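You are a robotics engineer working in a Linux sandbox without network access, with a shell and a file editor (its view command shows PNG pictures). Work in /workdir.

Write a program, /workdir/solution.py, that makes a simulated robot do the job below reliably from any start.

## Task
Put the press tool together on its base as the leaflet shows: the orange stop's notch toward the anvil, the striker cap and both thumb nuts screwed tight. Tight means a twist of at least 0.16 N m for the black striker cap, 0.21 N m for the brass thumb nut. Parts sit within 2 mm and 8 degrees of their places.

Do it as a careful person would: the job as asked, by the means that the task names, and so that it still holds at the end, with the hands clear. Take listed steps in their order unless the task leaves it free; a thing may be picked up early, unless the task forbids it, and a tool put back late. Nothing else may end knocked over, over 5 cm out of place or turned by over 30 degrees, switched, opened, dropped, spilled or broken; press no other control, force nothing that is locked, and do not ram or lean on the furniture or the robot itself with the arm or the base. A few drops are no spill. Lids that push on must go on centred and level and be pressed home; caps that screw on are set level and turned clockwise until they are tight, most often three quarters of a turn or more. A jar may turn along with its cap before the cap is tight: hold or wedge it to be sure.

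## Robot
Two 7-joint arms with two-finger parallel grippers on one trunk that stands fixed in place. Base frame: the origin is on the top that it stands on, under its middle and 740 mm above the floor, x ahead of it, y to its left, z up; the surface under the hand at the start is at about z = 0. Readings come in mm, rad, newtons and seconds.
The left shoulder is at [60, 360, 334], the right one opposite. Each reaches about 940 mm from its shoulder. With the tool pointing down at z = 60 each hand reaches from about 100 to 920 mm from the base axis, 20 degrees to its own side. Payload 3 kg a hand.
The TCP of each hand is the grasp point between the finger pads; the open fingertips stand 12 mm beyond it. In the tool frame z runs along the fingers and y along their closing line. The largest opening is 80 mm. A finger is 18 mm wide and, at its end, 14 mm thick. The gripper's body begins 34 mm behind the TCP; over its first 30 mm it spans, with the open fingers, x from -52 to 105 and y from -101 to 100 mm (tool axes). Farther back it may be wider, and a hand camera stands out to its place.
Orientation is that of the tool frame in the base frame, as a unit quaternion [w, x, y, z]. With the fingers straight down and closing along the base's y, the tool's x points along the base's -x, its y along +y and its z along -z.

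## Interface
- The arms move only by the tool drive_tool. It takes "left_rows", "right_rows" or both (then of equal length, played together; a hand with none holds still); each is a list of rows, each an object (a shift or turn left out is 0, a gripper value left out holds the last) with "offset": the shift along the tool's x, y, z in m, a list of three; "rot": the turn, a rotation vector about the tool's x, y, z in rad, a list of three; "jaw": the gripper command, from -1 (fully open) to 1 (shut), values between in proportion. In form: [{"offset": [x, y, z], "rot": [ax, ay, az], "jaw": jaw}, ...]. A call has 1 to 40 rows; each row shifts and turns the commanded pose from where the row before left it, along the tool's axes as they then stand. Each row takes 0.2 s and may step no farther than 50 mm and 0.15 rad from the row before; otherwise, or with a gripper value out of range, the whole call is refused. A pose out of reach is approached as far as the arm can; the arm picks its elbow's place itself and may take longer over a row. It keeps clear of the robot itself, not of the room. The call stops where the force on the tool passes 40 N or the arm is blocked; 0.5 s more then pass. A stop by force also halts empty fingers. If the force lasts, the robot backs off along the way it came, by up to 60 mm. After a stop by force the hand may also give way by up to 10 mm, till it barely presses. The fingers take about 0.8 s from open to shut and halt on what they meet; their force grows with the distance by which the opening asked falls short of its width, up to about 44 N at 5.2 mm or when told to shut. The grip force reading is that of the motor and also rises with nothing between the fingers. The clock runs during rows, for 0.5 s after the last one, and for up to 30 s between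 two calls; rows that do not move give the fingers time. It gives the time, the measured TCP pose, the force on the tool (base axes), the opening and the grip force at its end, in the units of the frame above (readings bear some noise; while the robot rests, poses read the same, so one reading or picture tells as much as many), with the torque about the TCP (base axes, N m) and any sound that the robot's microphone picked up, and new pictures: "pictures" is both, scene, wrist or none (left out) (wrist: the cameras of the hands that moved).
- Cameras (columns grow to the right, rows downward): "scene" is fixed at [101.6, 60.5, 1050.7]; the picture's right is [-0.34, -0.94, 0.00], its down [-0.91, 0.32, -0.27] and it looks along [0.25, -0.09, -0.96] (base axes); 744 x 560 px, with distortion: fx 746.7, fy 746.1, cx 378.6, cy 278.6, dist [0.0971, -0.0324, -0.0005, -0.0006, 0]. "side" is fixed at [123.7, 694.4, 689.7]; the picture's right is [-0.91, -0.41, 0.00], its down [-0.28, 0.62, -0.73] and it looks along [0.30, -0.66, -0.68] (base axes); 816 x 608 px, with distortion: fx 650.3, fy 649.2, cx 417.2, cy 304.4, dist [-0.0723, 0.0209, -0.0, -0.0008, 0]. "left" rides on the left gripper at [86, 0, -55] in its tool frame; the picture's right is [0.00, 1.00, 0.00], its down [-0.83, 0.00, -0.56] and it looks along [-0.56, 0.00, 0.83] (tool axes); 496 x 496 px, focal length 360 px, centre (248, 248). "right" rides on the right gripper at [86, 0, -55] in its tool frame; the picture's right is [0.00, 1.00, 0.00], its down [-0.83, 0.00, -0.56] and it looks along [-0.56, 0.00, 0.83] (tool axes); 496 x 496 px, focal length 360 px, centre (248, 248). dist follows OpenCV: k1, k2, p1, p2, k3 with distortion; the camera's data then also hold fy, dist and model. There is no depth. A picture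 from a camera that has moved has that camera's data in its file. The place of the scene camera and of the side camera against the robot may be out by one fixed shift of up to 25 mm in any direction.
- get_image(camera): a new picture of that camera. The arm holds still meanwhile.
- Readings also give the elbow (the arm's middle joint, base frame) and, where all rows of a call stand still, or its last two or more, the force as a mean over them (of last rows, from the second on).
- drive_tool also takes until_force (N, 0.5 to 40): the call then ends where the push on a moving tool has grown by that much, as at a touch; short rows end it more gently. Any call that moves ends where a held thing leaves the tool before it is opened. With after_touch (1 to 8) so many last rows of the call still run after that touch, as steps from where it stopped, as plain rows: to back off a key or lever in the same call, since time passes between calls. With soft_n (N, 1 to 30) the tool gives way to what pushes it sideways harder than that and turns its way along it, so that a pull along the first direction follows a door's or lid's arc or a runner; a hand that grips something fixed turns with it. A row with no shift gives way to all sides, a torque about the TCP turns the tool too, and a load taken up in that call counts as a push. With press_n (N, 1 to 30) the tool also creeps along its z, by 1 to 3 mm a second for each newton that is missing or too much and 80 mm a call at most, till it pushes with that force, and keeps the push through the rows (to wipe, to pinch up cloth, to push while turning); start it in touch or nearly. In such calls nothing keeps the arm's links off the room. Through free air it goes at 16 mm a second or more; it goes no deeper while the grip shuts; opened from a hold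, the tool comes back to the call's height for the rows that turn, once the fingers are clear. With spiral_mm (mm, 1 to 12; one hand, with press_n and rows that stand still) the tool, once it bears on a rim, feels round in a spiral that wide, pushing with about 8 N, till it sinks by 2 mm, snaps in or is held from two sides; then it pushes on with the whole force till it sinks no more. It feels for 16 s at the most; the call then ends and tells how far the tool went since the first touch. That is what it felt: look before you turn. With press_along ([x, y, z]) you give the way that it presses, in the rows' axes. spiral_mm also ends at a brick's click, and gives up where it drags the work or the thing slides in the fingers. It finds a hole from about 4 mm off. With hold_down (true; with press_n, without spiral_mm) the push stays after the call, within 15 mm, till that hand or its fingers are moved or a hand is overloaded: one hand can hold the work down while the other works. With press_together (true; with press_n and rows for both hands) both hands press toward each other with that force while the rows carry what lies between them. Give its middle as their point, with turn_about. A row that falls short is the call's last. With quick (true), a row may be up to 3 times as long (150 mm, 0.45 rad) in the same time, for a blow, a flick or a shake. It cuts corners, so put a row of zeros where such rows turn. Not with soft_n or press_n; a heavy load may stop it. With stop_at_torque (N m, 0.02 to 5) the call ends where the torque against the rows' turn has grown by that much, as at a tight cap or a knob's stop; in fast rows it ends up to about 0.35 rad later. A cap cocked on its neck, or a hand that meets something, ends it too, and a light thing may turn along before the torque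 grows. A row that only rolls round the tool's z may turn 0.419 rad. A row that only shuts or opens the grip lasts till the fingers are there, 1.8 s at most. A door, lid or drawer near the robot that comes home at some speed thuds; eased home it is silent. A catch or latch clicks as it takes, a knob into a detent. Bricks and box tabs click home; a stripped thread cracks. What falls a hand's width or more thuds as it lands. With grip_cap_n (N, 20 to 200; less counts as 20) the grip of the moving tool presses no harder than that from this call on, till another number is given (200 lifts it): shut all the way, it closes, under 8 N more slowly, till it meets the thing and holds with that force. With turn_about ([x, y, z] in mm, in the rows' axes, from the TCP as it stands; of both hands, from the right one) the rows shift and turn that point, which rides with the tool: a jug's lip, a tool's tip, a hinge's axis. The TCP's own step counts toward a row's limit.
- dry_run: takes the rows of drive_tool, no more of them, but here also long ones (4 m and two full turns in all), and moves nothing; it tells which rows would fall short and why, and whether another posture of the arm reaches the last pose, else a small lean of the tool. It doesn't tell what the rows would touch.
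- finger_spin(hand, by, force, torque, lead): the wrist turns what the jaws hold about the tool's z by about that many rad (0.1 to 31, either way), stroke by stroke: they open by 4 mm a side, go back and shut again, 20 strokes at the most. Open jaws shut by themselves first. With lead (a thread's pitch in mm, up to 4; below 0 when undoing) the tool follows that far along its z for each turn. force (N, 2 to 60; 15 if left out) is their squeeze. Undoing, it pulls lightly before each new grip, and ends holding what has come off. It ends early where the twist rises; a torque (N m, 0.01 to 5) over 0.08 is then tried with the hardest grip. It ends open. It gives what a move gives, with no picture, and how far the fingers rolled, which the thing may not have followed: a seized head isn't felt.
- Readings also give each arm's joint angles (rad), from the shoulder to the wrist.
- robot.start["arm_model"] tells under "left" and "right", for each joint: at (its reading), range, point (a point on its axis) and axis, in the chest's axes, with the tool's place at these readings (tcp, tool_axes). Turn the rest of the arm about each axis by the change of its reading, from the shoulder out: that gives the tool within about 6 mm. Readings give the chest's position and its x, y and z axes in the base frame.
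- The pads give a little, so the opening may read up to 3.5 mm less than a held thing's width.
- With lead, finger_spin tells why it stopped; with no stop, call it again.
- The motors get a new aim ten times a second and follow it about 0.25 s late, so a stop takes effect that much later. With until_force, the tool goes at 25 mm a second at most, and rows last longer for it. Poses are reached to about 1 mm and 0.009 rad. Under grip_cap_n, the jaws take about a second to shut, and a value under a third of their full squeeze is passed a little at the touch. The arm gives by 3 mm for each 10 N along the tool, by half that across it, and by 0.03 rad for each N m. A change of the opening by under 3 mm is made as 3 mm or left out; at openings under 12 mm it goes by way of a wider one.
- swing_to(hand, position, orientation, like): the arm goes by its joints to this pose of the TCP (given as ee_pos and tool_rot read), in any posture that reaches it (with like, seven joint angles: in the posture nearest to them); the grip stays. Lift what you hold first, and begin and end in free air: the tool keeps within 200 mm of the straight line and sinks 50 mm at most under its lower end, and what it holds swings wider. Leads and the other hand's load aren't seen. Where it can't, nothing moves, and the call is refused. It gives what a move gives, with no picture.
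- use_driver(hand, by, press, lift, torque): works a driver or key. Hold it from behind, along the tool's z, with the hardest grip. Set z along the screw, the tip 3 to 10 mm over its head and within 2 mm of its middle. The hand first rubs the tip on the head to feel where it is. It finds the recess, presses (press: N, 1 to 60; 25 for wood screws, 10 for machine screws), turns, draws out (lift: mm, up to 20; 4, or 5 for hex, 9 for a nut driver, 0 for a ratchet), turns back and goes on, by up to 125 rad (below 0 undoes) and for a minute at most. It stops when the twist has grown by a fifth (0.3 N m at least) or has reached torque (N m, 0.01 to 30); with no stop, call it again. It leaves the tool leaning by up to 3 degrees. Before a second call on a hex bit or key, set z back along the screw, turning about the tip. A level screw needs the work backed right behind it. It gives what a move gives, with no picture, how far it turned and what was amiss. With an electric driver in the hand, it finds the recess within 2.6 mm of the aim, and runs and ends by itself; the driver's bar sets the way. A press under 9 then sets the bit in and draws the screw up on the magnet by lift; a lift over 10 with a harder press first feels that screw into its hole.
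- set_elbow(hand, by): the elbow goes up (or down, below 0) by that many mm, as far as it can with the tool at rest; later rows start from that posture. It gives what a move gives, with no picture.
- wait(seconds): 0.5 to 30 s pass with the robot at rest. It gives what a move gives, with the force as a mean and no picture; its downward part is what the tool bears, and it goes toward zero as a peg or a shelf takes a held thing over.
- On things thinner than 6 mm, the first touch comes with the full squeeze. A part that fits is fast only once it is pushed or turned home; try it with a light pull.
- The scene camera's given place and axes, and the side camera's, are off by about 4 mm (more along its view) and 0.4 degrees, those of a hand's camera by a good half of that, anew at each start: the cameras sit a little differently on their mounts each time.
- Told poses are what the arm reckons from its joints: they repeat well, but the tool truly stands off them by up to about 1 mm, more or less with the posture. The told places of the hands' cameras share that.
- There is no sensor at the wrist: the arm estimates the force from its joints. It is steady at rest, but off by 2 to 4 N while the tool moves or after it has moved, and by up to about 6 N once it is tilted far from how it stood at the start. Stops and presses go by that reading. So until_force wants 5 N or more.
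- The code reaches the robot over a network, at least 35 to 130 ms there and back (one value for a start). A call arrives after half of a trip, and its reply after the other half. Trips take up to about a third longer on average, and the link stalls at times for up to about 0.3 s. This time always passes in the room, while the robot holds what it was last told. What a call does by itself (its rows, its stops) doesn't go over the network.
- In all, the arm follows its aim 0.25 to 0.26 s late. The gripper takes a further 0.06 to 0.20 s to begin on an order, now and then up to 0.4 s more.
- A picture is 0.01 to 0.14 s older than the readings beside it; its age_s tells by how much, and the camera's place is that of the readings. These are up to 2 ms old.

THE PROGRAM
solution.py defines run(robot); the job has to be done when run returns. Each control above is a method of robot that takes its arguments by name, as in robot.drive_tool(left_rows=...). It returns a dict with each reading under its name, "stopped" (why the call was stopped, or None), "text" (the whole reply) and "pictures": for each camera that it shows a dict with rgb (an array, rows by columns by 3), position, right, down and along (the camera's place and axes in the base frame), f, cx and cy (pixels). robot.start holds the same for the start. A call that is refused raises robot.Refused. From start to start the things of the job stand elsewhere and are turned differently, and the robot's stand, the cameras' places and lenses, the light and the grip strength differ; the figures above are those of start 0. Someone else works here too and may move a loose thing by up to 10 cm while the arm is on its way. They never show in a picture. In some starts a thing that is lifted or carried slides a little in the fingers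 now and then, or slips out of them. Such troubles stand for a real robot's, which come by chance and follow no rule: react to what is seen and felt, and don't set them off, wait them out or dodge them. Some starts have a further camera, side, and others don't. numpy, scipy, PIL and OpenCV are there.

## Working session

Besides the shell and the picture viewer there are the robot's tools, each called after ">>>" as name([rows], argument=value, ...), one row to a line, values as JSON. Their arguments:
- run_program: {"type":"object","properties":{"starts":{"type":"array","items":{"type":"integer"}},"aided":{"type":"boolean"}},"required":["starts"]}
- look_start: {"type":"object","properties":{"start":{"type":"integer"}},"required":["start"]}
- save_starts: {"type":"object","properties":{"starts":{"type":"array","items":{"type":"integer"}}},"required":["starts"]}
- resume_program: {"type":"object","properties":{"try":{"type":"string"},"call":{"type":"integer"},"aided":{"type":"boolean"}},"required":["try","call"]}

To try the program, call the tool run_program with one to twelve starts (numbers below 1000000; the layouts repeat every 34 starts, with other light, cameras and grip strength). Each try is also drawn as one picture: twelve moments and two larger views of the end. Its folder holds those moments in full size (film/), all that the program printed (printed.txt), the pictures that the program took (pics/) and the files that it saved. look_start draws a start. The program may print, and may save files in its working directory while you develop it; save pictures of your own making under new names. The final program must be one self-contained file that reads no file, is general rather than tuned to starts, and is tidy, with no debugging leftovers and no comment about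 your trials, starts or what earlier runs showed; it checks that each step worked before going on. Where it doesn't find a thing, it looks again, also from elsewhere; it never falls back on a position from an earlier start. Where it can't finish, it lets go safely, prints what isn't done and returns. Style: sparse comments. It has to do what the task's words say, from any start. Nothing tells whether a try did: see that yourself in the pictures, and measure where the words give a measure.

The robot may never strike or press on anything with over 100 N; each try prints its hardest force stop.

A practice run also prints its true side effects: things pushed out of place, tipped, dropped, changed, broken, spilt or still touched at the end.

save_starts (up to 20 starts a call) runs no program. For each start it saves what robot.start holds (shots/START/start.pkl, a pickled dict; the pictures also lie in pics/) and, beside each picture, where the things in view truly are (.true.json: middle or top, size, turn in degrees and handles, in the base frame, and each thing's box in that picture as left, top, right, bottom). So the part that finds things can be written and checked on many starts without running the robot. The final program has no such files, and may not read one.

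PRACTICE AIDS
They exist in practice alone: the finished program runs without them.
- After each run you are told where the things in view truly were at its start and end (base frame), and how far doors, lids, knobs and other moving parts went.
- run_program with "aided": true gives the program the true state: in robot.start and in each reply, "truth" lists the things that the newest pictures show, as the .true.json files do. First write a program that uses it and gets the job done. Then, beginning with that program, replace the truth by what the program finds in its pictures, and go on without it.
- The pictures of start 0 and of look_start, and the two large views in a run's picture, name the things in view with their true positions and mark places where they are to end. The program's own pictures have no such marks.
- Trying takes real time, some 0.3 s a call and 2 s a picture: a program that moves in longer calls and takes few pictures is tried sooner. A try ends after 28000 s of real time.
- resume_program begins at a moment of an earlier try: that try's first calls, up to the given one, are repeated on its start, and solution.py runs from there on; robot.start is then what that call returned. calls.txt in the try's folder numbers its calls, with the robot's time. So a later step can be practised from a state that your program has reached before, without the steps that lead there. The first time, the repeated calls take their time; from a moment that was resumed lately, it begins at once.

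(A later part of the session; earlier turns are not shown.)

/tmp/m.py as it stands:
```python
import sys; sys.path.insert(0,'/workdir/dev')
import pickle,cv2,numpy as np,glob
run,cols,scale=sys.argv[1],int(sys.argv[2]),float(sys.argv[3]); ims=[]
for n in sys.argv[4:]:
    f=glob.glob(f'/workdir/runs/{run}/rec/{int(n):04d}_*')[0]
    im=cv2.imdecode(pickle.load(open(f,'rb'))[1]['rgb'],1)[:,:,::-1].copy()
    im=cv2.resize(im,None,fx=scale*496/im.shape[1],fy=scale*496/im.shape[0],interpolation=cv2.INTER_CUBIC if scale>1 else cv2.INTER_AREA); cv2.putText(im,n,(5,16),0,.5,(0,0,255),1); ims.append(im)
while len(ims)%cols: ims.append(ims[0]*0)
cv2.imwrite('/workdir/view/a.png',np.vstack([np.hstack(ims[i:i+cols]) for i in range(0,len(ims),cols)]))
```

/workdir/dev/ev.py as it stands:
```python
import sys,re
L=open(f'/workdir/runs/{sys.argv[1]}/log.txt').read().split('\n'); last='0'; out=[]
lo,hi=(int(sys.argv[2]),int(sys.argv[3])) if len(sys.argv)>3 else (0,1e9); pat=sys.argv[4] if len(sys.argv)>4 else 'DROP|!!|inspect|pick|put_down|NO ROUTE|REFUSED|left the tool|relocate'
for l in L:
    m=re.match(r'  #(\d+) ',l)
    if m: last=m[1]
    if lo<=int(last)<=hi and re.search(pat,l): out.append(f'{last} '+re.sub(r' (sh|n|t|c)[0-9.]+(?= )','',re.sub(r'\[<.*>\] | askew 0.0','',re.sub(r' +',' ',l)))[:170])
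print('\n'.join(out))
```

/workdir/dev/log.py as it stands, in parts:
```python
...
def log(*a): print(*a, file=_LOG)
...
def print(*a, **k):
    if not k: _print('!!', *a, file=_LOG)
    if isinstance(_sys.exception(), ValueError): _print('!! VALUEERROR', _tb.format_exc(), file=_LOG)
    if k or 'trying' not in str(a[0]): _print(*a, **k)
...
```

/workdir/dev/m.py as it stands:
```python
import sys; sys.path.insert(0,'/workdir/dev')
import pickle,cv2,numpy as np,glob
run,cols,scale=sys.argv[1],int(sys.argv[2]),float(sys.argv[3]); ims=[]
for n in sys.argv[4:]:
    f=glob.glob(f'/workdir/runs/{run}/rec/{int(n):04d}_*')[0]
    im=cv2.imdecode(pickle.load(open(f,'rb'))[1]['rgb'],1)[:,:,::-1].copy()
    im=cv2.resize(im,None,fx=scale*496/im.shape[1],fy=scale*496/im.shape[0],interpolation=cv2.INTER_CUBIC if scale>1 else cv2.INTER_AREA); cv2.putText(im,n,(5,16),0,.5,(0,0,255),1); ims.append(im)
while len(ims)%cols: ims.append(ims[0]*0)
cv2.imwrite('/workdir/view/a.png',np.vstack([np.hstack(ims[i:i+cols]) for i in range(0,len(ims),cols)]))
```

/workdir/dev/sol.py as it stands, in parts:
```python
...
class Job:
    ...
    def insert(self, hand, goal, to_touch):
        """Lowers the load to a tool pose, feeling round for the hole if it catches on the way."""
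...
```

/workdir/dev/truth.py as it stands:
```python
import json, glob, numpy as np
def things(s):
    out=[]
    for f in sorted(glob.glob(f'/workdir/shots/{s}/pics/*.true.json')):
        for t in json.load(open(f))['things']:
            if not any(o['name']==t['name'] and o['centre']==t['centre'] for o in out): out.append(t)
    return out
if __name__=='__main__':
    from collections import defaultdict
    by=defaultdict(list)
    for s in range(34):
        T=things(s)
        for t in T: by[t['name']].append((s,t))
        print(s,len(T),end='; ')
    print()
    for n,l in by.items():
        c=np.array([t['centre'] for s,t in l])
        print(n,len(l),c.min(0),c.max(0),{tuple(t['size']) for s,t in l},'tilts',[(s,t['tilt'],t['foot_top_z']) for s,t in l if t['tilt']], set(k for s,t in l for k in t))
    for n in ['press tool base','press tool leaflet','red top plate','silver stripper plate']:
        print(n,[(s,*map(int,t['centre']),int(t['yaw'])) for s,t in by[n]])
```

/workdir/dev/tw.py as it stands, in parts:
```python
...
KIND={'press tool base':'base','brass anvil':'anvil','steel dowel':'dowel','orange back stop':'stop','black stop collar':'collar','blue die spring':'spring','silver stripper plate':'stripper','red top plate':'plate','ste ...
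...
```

```bash
cd /workdir && grep -n -E "<spring|inventory|clutter|GONE|search|find_near" runs/025_start70/log.txt | cut -c1-220 | head -40; awk '/> pick <spring \[388/{f=1} f' runs/025_start70/log.txt | cut -c1-240 | head -36
```

```text
28:< inventory  missing {} -1040.3 740.0 23.9s
43:     <spring [ 465.1 -400.3   16. ] tilt 0 s0.89 sh0.89 n174 t0.98 c0.00 err [0.1 1.7 0. ] true tilt 0>
44:     <spring [388.7 580.   16. ] tilt 0 s0.73 sh0.73 n90 t0.87 c0.01 err [-76.3 982.    0. ] true tilt 0>
48:< clutter [([306.0, 377.0], [136.0, 30.0]), ([322.0, 97.0], [96.0, 70.0]), ([134.0, -627.0], [12.0, 14.0])]
314:< GONE [<plate [ 450.2 -909.8    0. ]>]
315:> find_near [ 237.  -139.1   14. ]
318:> search []
319:< inventory {'plate': 1, 'stripper': 1} missing {'plate': 1} -1040.3 740.0 1.8s
330:> search []
331:< inventory {'plate': 1} missing {'plate': 1} -1040.3 740.0 0.8s
334:> search []
335:< inventory {'plate': 1} missing {'plate': 1} -1040.3 740.0 0.2s
371:> pick <spring [ 465.1 -400.3   16. ] tilt 0 s0.89 sh0.89 n174 t0.98 c0.00 err [0.1 1.7 0. ] true tilt 0> leg(right 1.5 gap 48) grip(26 1.4 askew 0.0 lie 0) leg(right 1.4 gap 34)
376:< find_part -> True <spring [ 463.8 -401.6   16. ] tilt 0 s0.73 sh0.73 n90 t0.97 c0.07 err [-1.2  0.4  0. ] true tilt 0> 0.1s
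380:< find_part -> True <spring [ 465.2 -402.4   16. ] tilt 0 s0.68 sh0.68 n96 t0.87 c0.16 err [ 0.2 -0.4  0. ] true tilt 0> 0.1s
402:< height_over_seat -> -1.10 <spring [ 344.9 -387.6   73.1] tilt 0 s0.55 sh0.95 n30 t0.97 c0.20 err [-0.1 -0.6 -0.9] true tilt 0> <spring [ 344.9 -387.6   72.9] tilt 0 s0.50 sh0.96 n27 t0.97 c0.20 err [-0.1 -0.6 -1.1]
405:> pick <spring [388.7 580.   16. ] tilt 0 s0.73 sh0.73 n90 t0.87 c0.01 err [ 43.7 967.  -58. ] true tilt 0> leg(left 0.5 gap 48) grip(26 2.3 askew 0.0 lie 0) leg(left 3.8 gap 34)
410:< find_part -> True <spring [392.4 585.4  16. ] tilt 0 s0.26 sh0.26 n68 t0.80 c0.00 err [ 47.4 972.4 -58. ] true tilt 0> 0.0s
414:< find_part -> True <spring [390.3 584.9  16. ] tilt 0 s0.26 sh0.26 n68 t0.82 c0.00 err [ 45.3 971.9 -58. ] true tilt 0> 0.0s
> pick <spring [388.7 580.   16. ] tilt 0 s0.73 sh0.73 n90 t0.87 c0.01 err [ 43.7 967.  -58. ] true tilt 0> leg(left 0.5 gap 48) grip(26 2.3 askew 0.0 lie 0) leg(left 3.8 gap 34)
  #248 t424.4 drive l [529.  359.1 625.6] F [-1.7  1.3  1.5] Tz -0.19 gap 48.1 0.0   
  #249 t429.3 swing r [ 528.5 -359.8  625.9] F [ 0.6  0.8 -1.2] Tz 0.07 gap 33.9 0.1   
  #250 t431.5 swing l [409.5 601.2  82.1] F [-2.8 -1.8  2.1] Tz 0.23 gap 48.1 0.1   
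  #251 pic left
< find_part -> True <spring [392.4 585.4  16. ] tilt 0 s0.26 sh0.26 n68 t0.80 c0.00 err [ 47.4 972.4 -58. ] true tilt 0> 0.0s
  #252 t433.7 drive l [395.1 588.1  59.2] F [ 1.5 -1.4  1.2] Tz 0.04 gap 48.1 0.0   
  #253 t435.2 drive l [395.6 588.6  35.2] F [-1.2 -0.9  0. ] Tz 0.1 gap 48.1 0.0 {'until_force': 12}  
  #254 pic left
< find_part -> True <spring [390.3 584.9  16. ] tilt 0 s0.26 sh0.26 n68 t0.82 c0.00 err [ 45.3 971.9 -58. ] true tilt 0> 0.0s
  #255 t436.2 drive l [394.  587.6  34.6] F [-1.2 -1.2  0.2] Tz 0.09 gap 48.1 0.0   
  #256 t436.9 drive l [392.8 587.8  34.7] F [-1.6 -1.2  0.2] Tz 0.09 gap 48.1 0.1   
  #257 t438.1 drive l [393.1 587.5  34.6] F [-2.5 -1.5 -0.1] Tz 0.06 gap 26.4 39.8   
  #258 t439.0 drive l [393.1 587.5  34.6] F [-1.5 -1.3 -4.7] Tz 0.06 gap 26.4 39.8  the force on the tool passed its limit at 42 N (the readings 
> deliver left seat:spring
< NO ROUTE [0.64, 0.62, 0.0, 2.05, -0.11, 1.31, -0.06] [-1.24, 1.22, 0.01, 0.88, 0.1, 0.2, 3.02] [[394.0, 588.0, 35.0], [356.0, -503.0, 175.0]] arm [40.   4.9] hand [ 9.9 19.6] 1.1s
!! the left arm finds no clear way; trying again
> recover seat:spring
  #259 t441.7 wait r [ 528.7 -359.7  625.7] F [ 1.6  0.2 -1.3] Tz 0.17 gap 33.9 0.1 {'seconds': 1.0}  
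  #260 t442.8 drive l [393.1 587.5  34.6] F [-2.5 -1.9  0.1] Tz 0.16 gap 26.4 40.2 {'until_force': 20} the force on the tool changed by as much as was asked; the c 
  #261 t443.9 drive l [393.1 587.5  34.6] F [-2.1 -1.9  0.1] Tz 0.06 gap 26.4 39.6 {'until_force': 20} the force on the tool changed by as much as was asked; the c 
> deliver left seat:spring
  #262 t445.7 swing l [393.  587.4  34.7] F [ 0.3 -0.3 -4.6] Tz 0.09 gap 26.4 40.0  the force on the tool passed its limit at 49 N (the readings 
!! the left arm was stopped on its way: stopped (left hand): the force on the tool passed its limit at 49 N (the readings are from after the stop); the commanded pose is now the measured one; trying again
> recover seat:spring
  #263 t447.3 wait r [ 528.7 -359.7  625.7] F [ 2.4 -0.7 -0.3] Tz 0.26 gap 33.9 0.1 {'seconds': 1.0}  
  #264 t448.4 drive l [393.  587.4  34.7] F [-1.  -1.3 -0.5] Tz 0.03 gap 26.4 40.2 {'until_force': 20} the force on the tool changed by as much as was asked; the c 
  #265 t449.4 drive l [393.  587.4  34.7] F [-1.2 -1.2 -0.5] Tz 0.06 gap 26.4 39.5 {'until_force': 20} the force on the tool changed by as much as was asked; the c 
> deliver left seat:spring
> put_down left
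< direct_pick -> [leg(right 1.9 gap 48) grip(26 1.5 askew 0.0 lie 0) leg(right 0.7 gap 34)] 1.5s
  #266 t452.1 swing l [392.9 587.3  34.8] F [ 1.   1.1 -4.2] Tz 0.06 gap 26.4 39.9  the force on the tool passed its limit at 40 N (the readings 
!! the left arm was stopped on its way: stopped (left hand): the force on the tool passed its limit at 40 N (the readings are from after the stop); the commanded pose is now the measured one; trying again
> recover seat:spring
  #267 t453.6 wait r [ 528.7 -359.7  625.7] F [ 2.5 -0.8 -0.7] Tz 0.31 gap 33.9 0.0 {'seconds': 1.0}  
  #268 t454.7 drive l [392.9 587.3  34.8] F [-0.9  0.1 -0.5] Tz 0.09 gap 26.4 39.5 {'until_force': 20} the force on the tool changed by as much as was asked; the c 
```

```bash
cd /workdir && python3 dev/ev.py 025_start114 120 212 'DROP|!!|inspect|pick|put_down|NO ROUTE|REFUSED|left the tool|relocate|GONE|find_|invent|HELD' | cut -c1-200 | head -60
```

```text
120 < find_base -> True <base [236.4 -71.6 60.8] tilt 0 s0.63 err [ 0.4 0.4 -0.2] true tilt 0> 0.1s
120 < direct_pick -> [leg(left 0.5 gap 48) grip(26 0.0 lie 0) leg(left 1.0 gap 34)] 1.6s
120 > pick <collar [ 333.4 -219.3 13. ] tilt 0 s0.71 err [-0.6 -0.3 0. ] true tilt 0> leg(left 0.5 gap 48) grip(26 0.0 lie 0) leg(left 1.0 gap 34)
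125 < find_part -> True <collar [ 334.3 -219.2 13. ] tilt 0 s0.83 err [ 0.3 -0.2 0. ] true tilt 0> 0.1s
128 < find_part -> True <collar [ 334.6 -218.8 13. ] tilt 0 s0.86 err [0.6 0.2 0. ] true tilt 0> 0.1s
133 < HELD collar true-grasp [-0.2 0.2 -0.2] tilt 0 seen-true [-0.1 -0.2 0.3] tilt 0 sh 0.81
133 < find_load -> True 0.0s
133 < find_base -> True <base [236.3 -72.2 60.8] tilt 0 s0.88 err [ 0.3 -0.2 -0.2] true tilt 0> 0.1s
135 < HELD collar true-grasp [-0.3 0.1 0.1] tilt 0 seen-true [ 0.1 -0.1 -0. ] tilt 0 sh 0.80
135 < find_load -> True 0.0s
141 < find_base -> True <base [235.9 -72.4 60.8] tilt 0 s0.87 err [-0.1 -0.4 -0.2] true tilt 0> 0.1s
141 < direct_pick -> [leg(right 0.5 gap 48) grip(26 0.0 lie 0) leg(right 1.7 gap 34)] 0.6s
141 > pick <collar [410.3 -64.6 13. ] tilt 0 s0.74 err [-0.7 -0.6 0. ] true tilt 0> leg(right 0.5 gap 48) grip(26 0.0 lie 0) leg(right 1.7 gap 34)
145 < find_part -> True <collar [410.9 -64. 13. ] tilt 0 s0.77 err [-0.1 0. 0. ] true tilt 0> 0.1s
148 < find_part -> True <collar [410.9 -63.5 13. ] tilt 0 s0.86 err [-0.1 0.5 0. ] true tilt 0> 0.1s
153 < HELD collar true-grasp [ 0.4 -0.2 0.2] tilt 0 seen-true [-0.7 0.2 0.1] tilt 0 sh 0.84
153 < find_load -> True 0.0s
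153 < find_base -> True <base [236.6 -71.5 60.8] tilt 0 s0.81 err [ 0.6 0.5 -0.2] true tilt 0> 0.2s
155 < HELD collar true-grasp [-0. 0.4 -0. ] tilt 0 seen-true [-0.3 -0.4 0.4] tilt 0 sh 0.88
155 < find_load -> True 0.0s
159 < find_base -> True <base [236.7 -72.1 60.8] tilt 0 s0.83 err [ 0.7 -0.1 -0.2] true tilt 0> 0.1s
159 < direct_pick -> [leg(right 2.0 gap 58) grip(36 1.8 lie 0) leg(right 3.6 gap 44)] 3.3s
159 > pick <stripper [212.7 251.6 18. ] tilt 0 s0.61 err [1.7 0.6 0. ] true tilt 0> leg(right 2.0 gap 58) grip(36 1.8 lie 0) leg(right 3.6 gap 44)
162 < find_part -> True <stripper [211.1 251.5 18. ] tilt 0 s0.89 err [0.1 0.5 0. ] true tilt 0> <stripper [221.1 280.8 4. ] tilt 0 s0.34 err [ 10.1 29.8 -14. ] true tilt 0> 
165 < find_part -> True <stripper [212. 253.5 18. ] tilt 0 s0.51 err [1. 2.5 0. ] true tilt 0> 0.0s
172 < HELD stripper true-grasp [ 2.1 0.3 -0. ] tilt 1 seen-true [-1.1 -0.3 -0.1] tilt 0 sh 0.73
172 < find_load -> True 0.7s
172 < find_base -> True <base [236.4 -71.7 60.8] tilt 0 s0.39 err [ 0.4 0.3 -0.2] true tilt 0> 0.1s
174 < HELD stripper true-grasp [ 1.9 -0.2 0.3] tilt 0 seen-true [33. 0.2 1.1] tilt 32 sh 1.00
174 < find_load -> True 0.5s
175 !! the stripper slid in the fingers; trying again
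181 < HELD stripper true-grasp [ 2.1 -0.6 -0.3] tilt 32 seen-true [32.9 0.6 1.7] tilt 0 sh 1.00
181 < find_load -> True 0.0s
181 < find_base -> False <base [236.4 -71.7 60.8] tilt 0 s0.00 err [ 0.4 0.3 -0.2] true tilt 0> 0.1s
181 > relocate_base
187 > put_down right
187 !! there is no place to put the stripper down; trying again
188 > put_down right
188 !! there is no place to put the stripper down; trying again
189 > put_down right
189 !! there is no place to put the stripper down; trying again
190 > put_down right
190 !! there is no place to put the stripper down; trying again
191 > put_down right
191 !! there is no place to put the stripper down; trying again
192 > put_down right
192 !! there is no place to put the stripper down; trying again
193 > put_down right
193 !! there is no place to put the stripper down; trying again
194 > put_down right
194 !! there is no place to put the stripper down; trying again
195 > put_down right
195 !! there is no place to put the stripper down; trying again
196 > put_down right
196 !! there is no place to put the stripper down; trying again
197 > put_down right
197 !! there is no place to put the stripper down; trying again
198 > put_down right
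198 !! there is no place to put the stripper down; trying again
199 > put_down right
```

```bash
cd /workdir && awk '/#165 /{f=1} f' runs/025_start114/log.txt | cut -c1-200 | head -32; python3 dev/m.py 025_start114 3 1 162 165 172 174 181; cp view/a.png view/b.png; python3 dev/m.py 025_start70 3 1 251 254 $(ls runs/025_start70/rec | head -14 | tail -4 | cut -c1-4)
```

```text
  #165 pic right
< find_part -> True <stripper [212.  253.5  18. ] tilt 0 s0.51 sh0.51 n204 t0.71 c0.15 err [1.  2.5 0. ] true tilt 0> 0.0s
  #166 t276.4 drive r [211.6 250.5  29.6] F [ 1.8 -0.1  3.2] Tz 0.11 gap 57.9 0.1   
  #167 t277.2 drive r [211.3 251.4  30.1] F [1.6 0.6 2.2] Tz 0.05 gap 57.9 0.1   
  #168 t278.2 drive r [211.3 251.4  30.1] F [1.6 0.7 2.4] Tz 0.06 gap 35.4 38.5   
  #169 t279.4 drive r [206.9 233.8  86.7] F [ 2.4 -0.6 -0.9] Tz -0.01 gap 35.4 39.4   
> deliver right seat:stripper
  #170 t281.9 swing r [303.9 108.8 127.5] F [ 0.3  0.  -1.1] Tz 0.09 gap 35.4 38.8   
  #171 t284.0 swing r [321.3 -10.9 155.6] F [-1.5 -0.4  1.4] Tz 0.0 gap 35.4 39.2   
  #172 pic right
< HELD stripper true-grasp [ 2.1  0.3 -0. ] tilt 1 seen-true [-1.1 -0.3 -0.1] tilt 0 sh 0.73
< find_load -> True 0.7s
< find_base -> True <base [236.4 -71.7  60.8] tilt 0 s0.39 sh0.84 n144 t0.68 c0.24 err [ 0.4  0.3 -0.2] true tilt 0> 0.1s
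  #173 t286.6 drive r [237.1 -72.4 142.8] F [ 3.2 -0.3  1.4] Tz 0.22 gap 35.4 38.6   
  #174 pic right
< HELD stripper true-grasp [ 1.9 -0.2  0.3] tilt 0 seen-true [33.   0.2  1.1] tilt 32 sh 1.00
< find_load -> True 0.5s
  #175 t288.1 drive r [236.5 -72.4 155.7] F [ 0.8  0.4 -1.1] Tz 0.12 gap 35.4 39.2   
!! the stripper slid in the fingers; trying again
> recover seat:stripper
  #176 t289.7 wait r [236.9 -72.3 156.6] F [ 0.5  0.  -1.2] Tz 0.11 gap 35.4 39.3 {'seconds': 1.0}  
> deliver right seat:stripper
  #177 t291.0 swing r [236.4 -72.6 208.1] F [1.3 0.3 0.2] Tz 0.02 gap 35.4 39.3   
  #178 t293.0 swing r [ 220.1 -121.8  174.1] F [ 0.9  2.2 -1.1] Tz 0.1 gap 35.4 38.9   
  #179 t294.9 swing r [ 337.  -150.8  198.3] F [ 1.2  2.2 -4.1] Tz -0.04 gap 35.4 39.4   
  #180 t296.3 swing r [325.5 -16.5 183.5] F [ 0.2  1.4 -3.3] Tz -0.04 gap 35.4 39.0   
  #181 pic right
< HELD stripper true-grasp [ 2.1 -0.6 -0.3] tilt 32 seen-true [32.9  0.6  1.7] tilt 0 sh 1.00
< find_load -> True 0.0s
< find_base -> False <base [236.4 -71.7  60.8] tilt 0 s0.00 sh0.00 n0 t0.00 c0.00 err [ 0.4  0.3 -0.2] true tilt 0> 0.1s
> relocate_base
  #182 t298.5 swing r [422.5 -88.4 238.4] F [ 1.4  1.4 -2.3] Tz -0.06 gap 35.4 39.0   
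```

View /workdir/view/b.png

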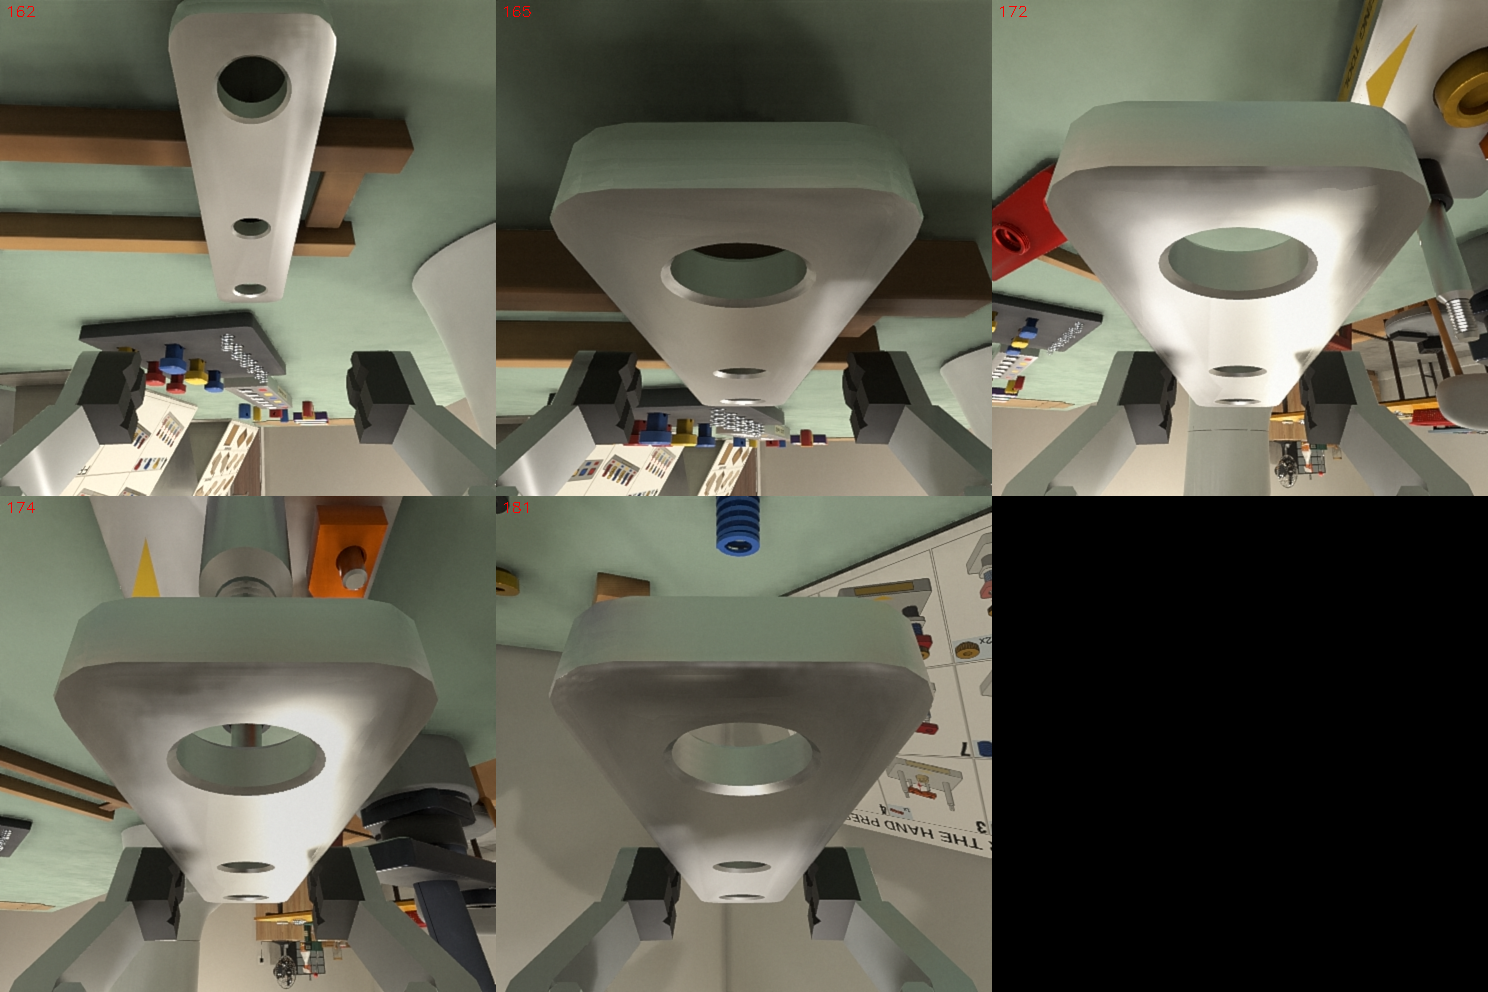

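View /workdir/view/a.png

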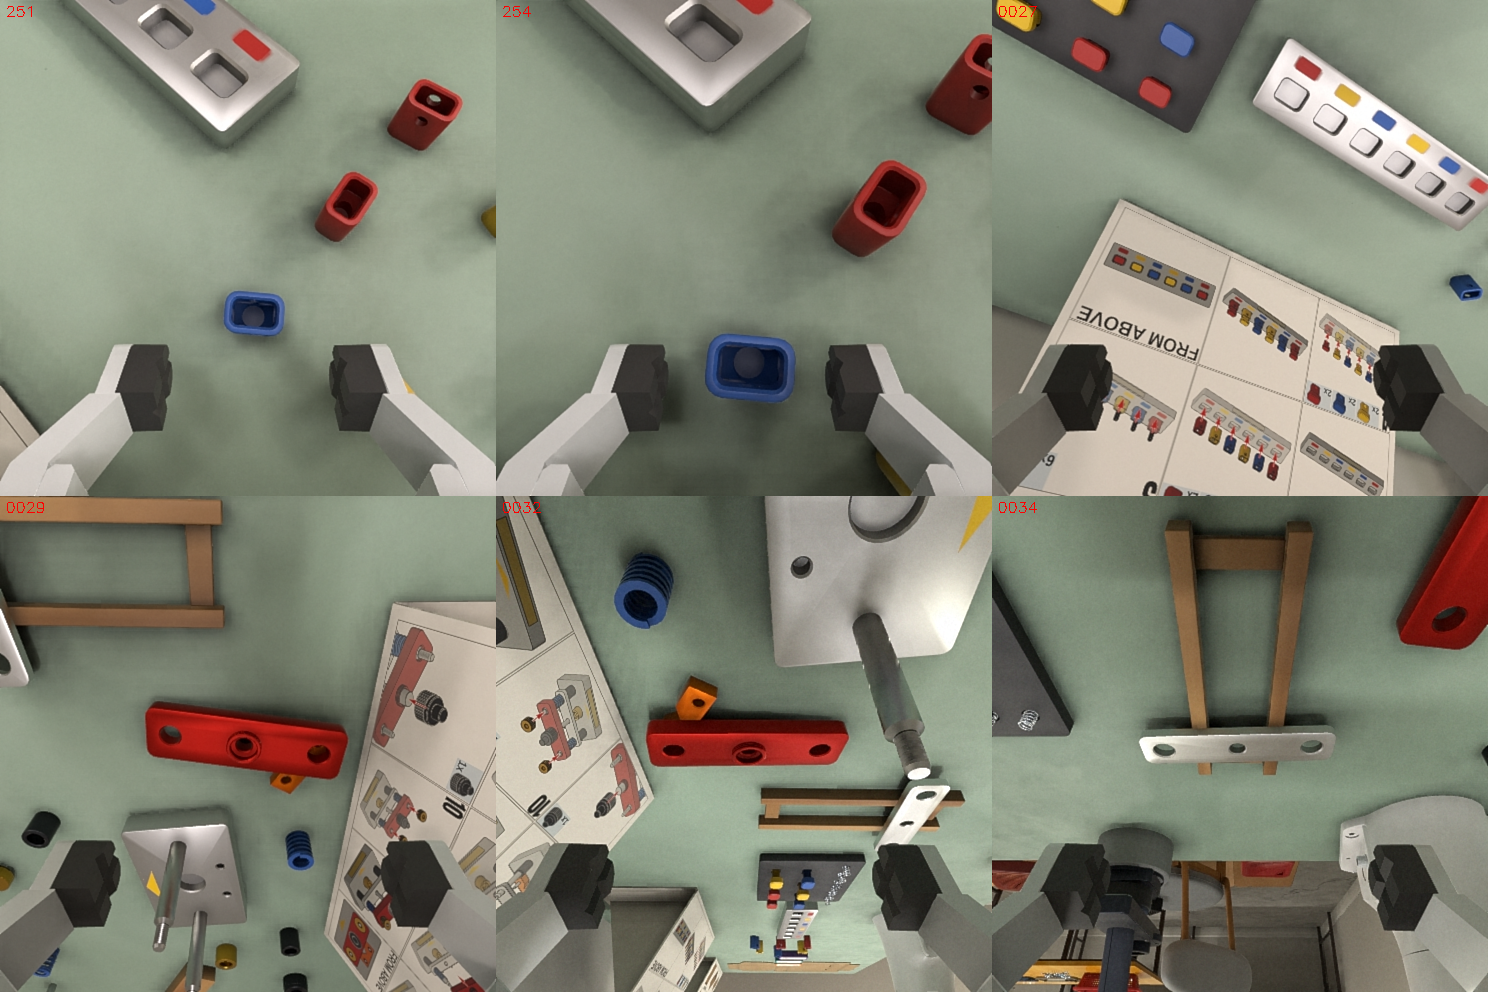

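```bash
cd /workdir && cat > /tmp/t5.py <<'E'
import sys,re,glob,collections; sys.path.insert(0,'/workdir/dev')
from tw import *
D=collections.defaultdict(list); O=[]
for s in range(34):
    T=things(s); b=np.array([t['centre'] for t in T if t['name']=='press tool base'][0])[:2]
    for t in T:
        d=np.linalg.norm(np.array(t['centre'][:2])-b)
        if t['name'] in KIND: D[KIND[t['name']]].append(round(d))
        else: O.append((round(d),s,t['name'],t['centre'][:2]))
for k,v in D.items(): print(k,sorted(v)[-4:])
print(sorted(O)[:12])
S=collections.defaultdict(list)
for f in glob.glob('/workdir/runs/01[1-9]*/log.txt')+glob.glob('/workdir/runs/025*/log.txt'):
    for l in open(f):
        m=re.match(r'< find_part -> (\w+) <(\w+) \[.*?\] tilt (\d+) s([\d.]+) sh([\d.]+) n(\d+) t([\d.]+).*?err \[(.*?)\]',l)
        if m and np.linalg.norm([float(x) for x in m[8].split()])<4 and int(m[3])<30: S[m[2]].append((float(m[4]),float(m[5])))
for k,v in S.items(): v=np.array(v); print(k,len(v),'score',np.sort(v[:,0])[:6],'share',np.sort(v[:,1])[:6],np.median(v[:,1]))
E
python3 /tmp/t5.py
```

```text
base [0, 0, 0, 0]
anvil [314, 330, 416, 461]
dowel [432, 441, 446, 471]
stop [301, 355, 360, 401]
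collar [474, 474, 499, 546]
spring [484, 518, 546, 555]
stripper [368, 369, 381, 470]
plate [399, 422, 434, 496]
punch [442, 509, 519, 650]
cap [476, 486, 492, 512]
nut [547, 566, 579, 591]
leaflet [414, 430, 435, 443]
block [340, 347, 419, 446]
rack [336]
[(474, 11, 'yellow flat plunger', [368.0, 37.0]), (483, 2, 'yellow flat plunger', [368.0, 37.0])]
anvil 68 score [0.57 0.58 0.68 0.69 0.71 0.71] share [0.57 0.58 0.68 0.69 0.71 0.71] 0.87
dowel 127 score [0.   0.   0.   0.   0.   0.16] share [0.49 0.52 0.53 0.55 0.55 0.55] 0.69
plate 50 score [0.32 0.53 0.6  0.62 0.64 0.65] share [0.32 0.58 0.6  0.62 0.64 0.65] 0.78
stop 69 score [0.6  0.66 0.69 0.71 0.73 0.75] share [0.6  0.66 0.69 0.71 0.73 0.75] 0.88
collar 112 score [0.6  0.62 0.65 0.65 0.65 0.65] share [0.6  0.62 0.65 0.65 0.65 0.65] 0.835
stripper 59 score [0.35 0.4  0.42 0.51 0.56 0.57] share [0.35 0.4  0.42 0.51 0.56 0.67] 0.85
spring 89 score [0.35 0.51 0.52 0.54 0.55 0.56] share [0.51 0.52 0.54 0.55 0.56 0.56] 0.67
punch 41 score [0.16 0.46 0.53 0.53 0.61 0.61] share [0.59 0.59 0.61 0.61 0.63 0.64] 0.74
cap 38 score [0.36 0.39 0.43 0.47 0.47 0.51] share [0.36 0.39 0.43 0.47 0.47 0.51] 0.605
nut 74 score [0.4  0.45 0.52 0.53 0.6  0.6 ] share [0.4  0.45 0.52 0.53 0.6  0.6 ] 0.78
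```

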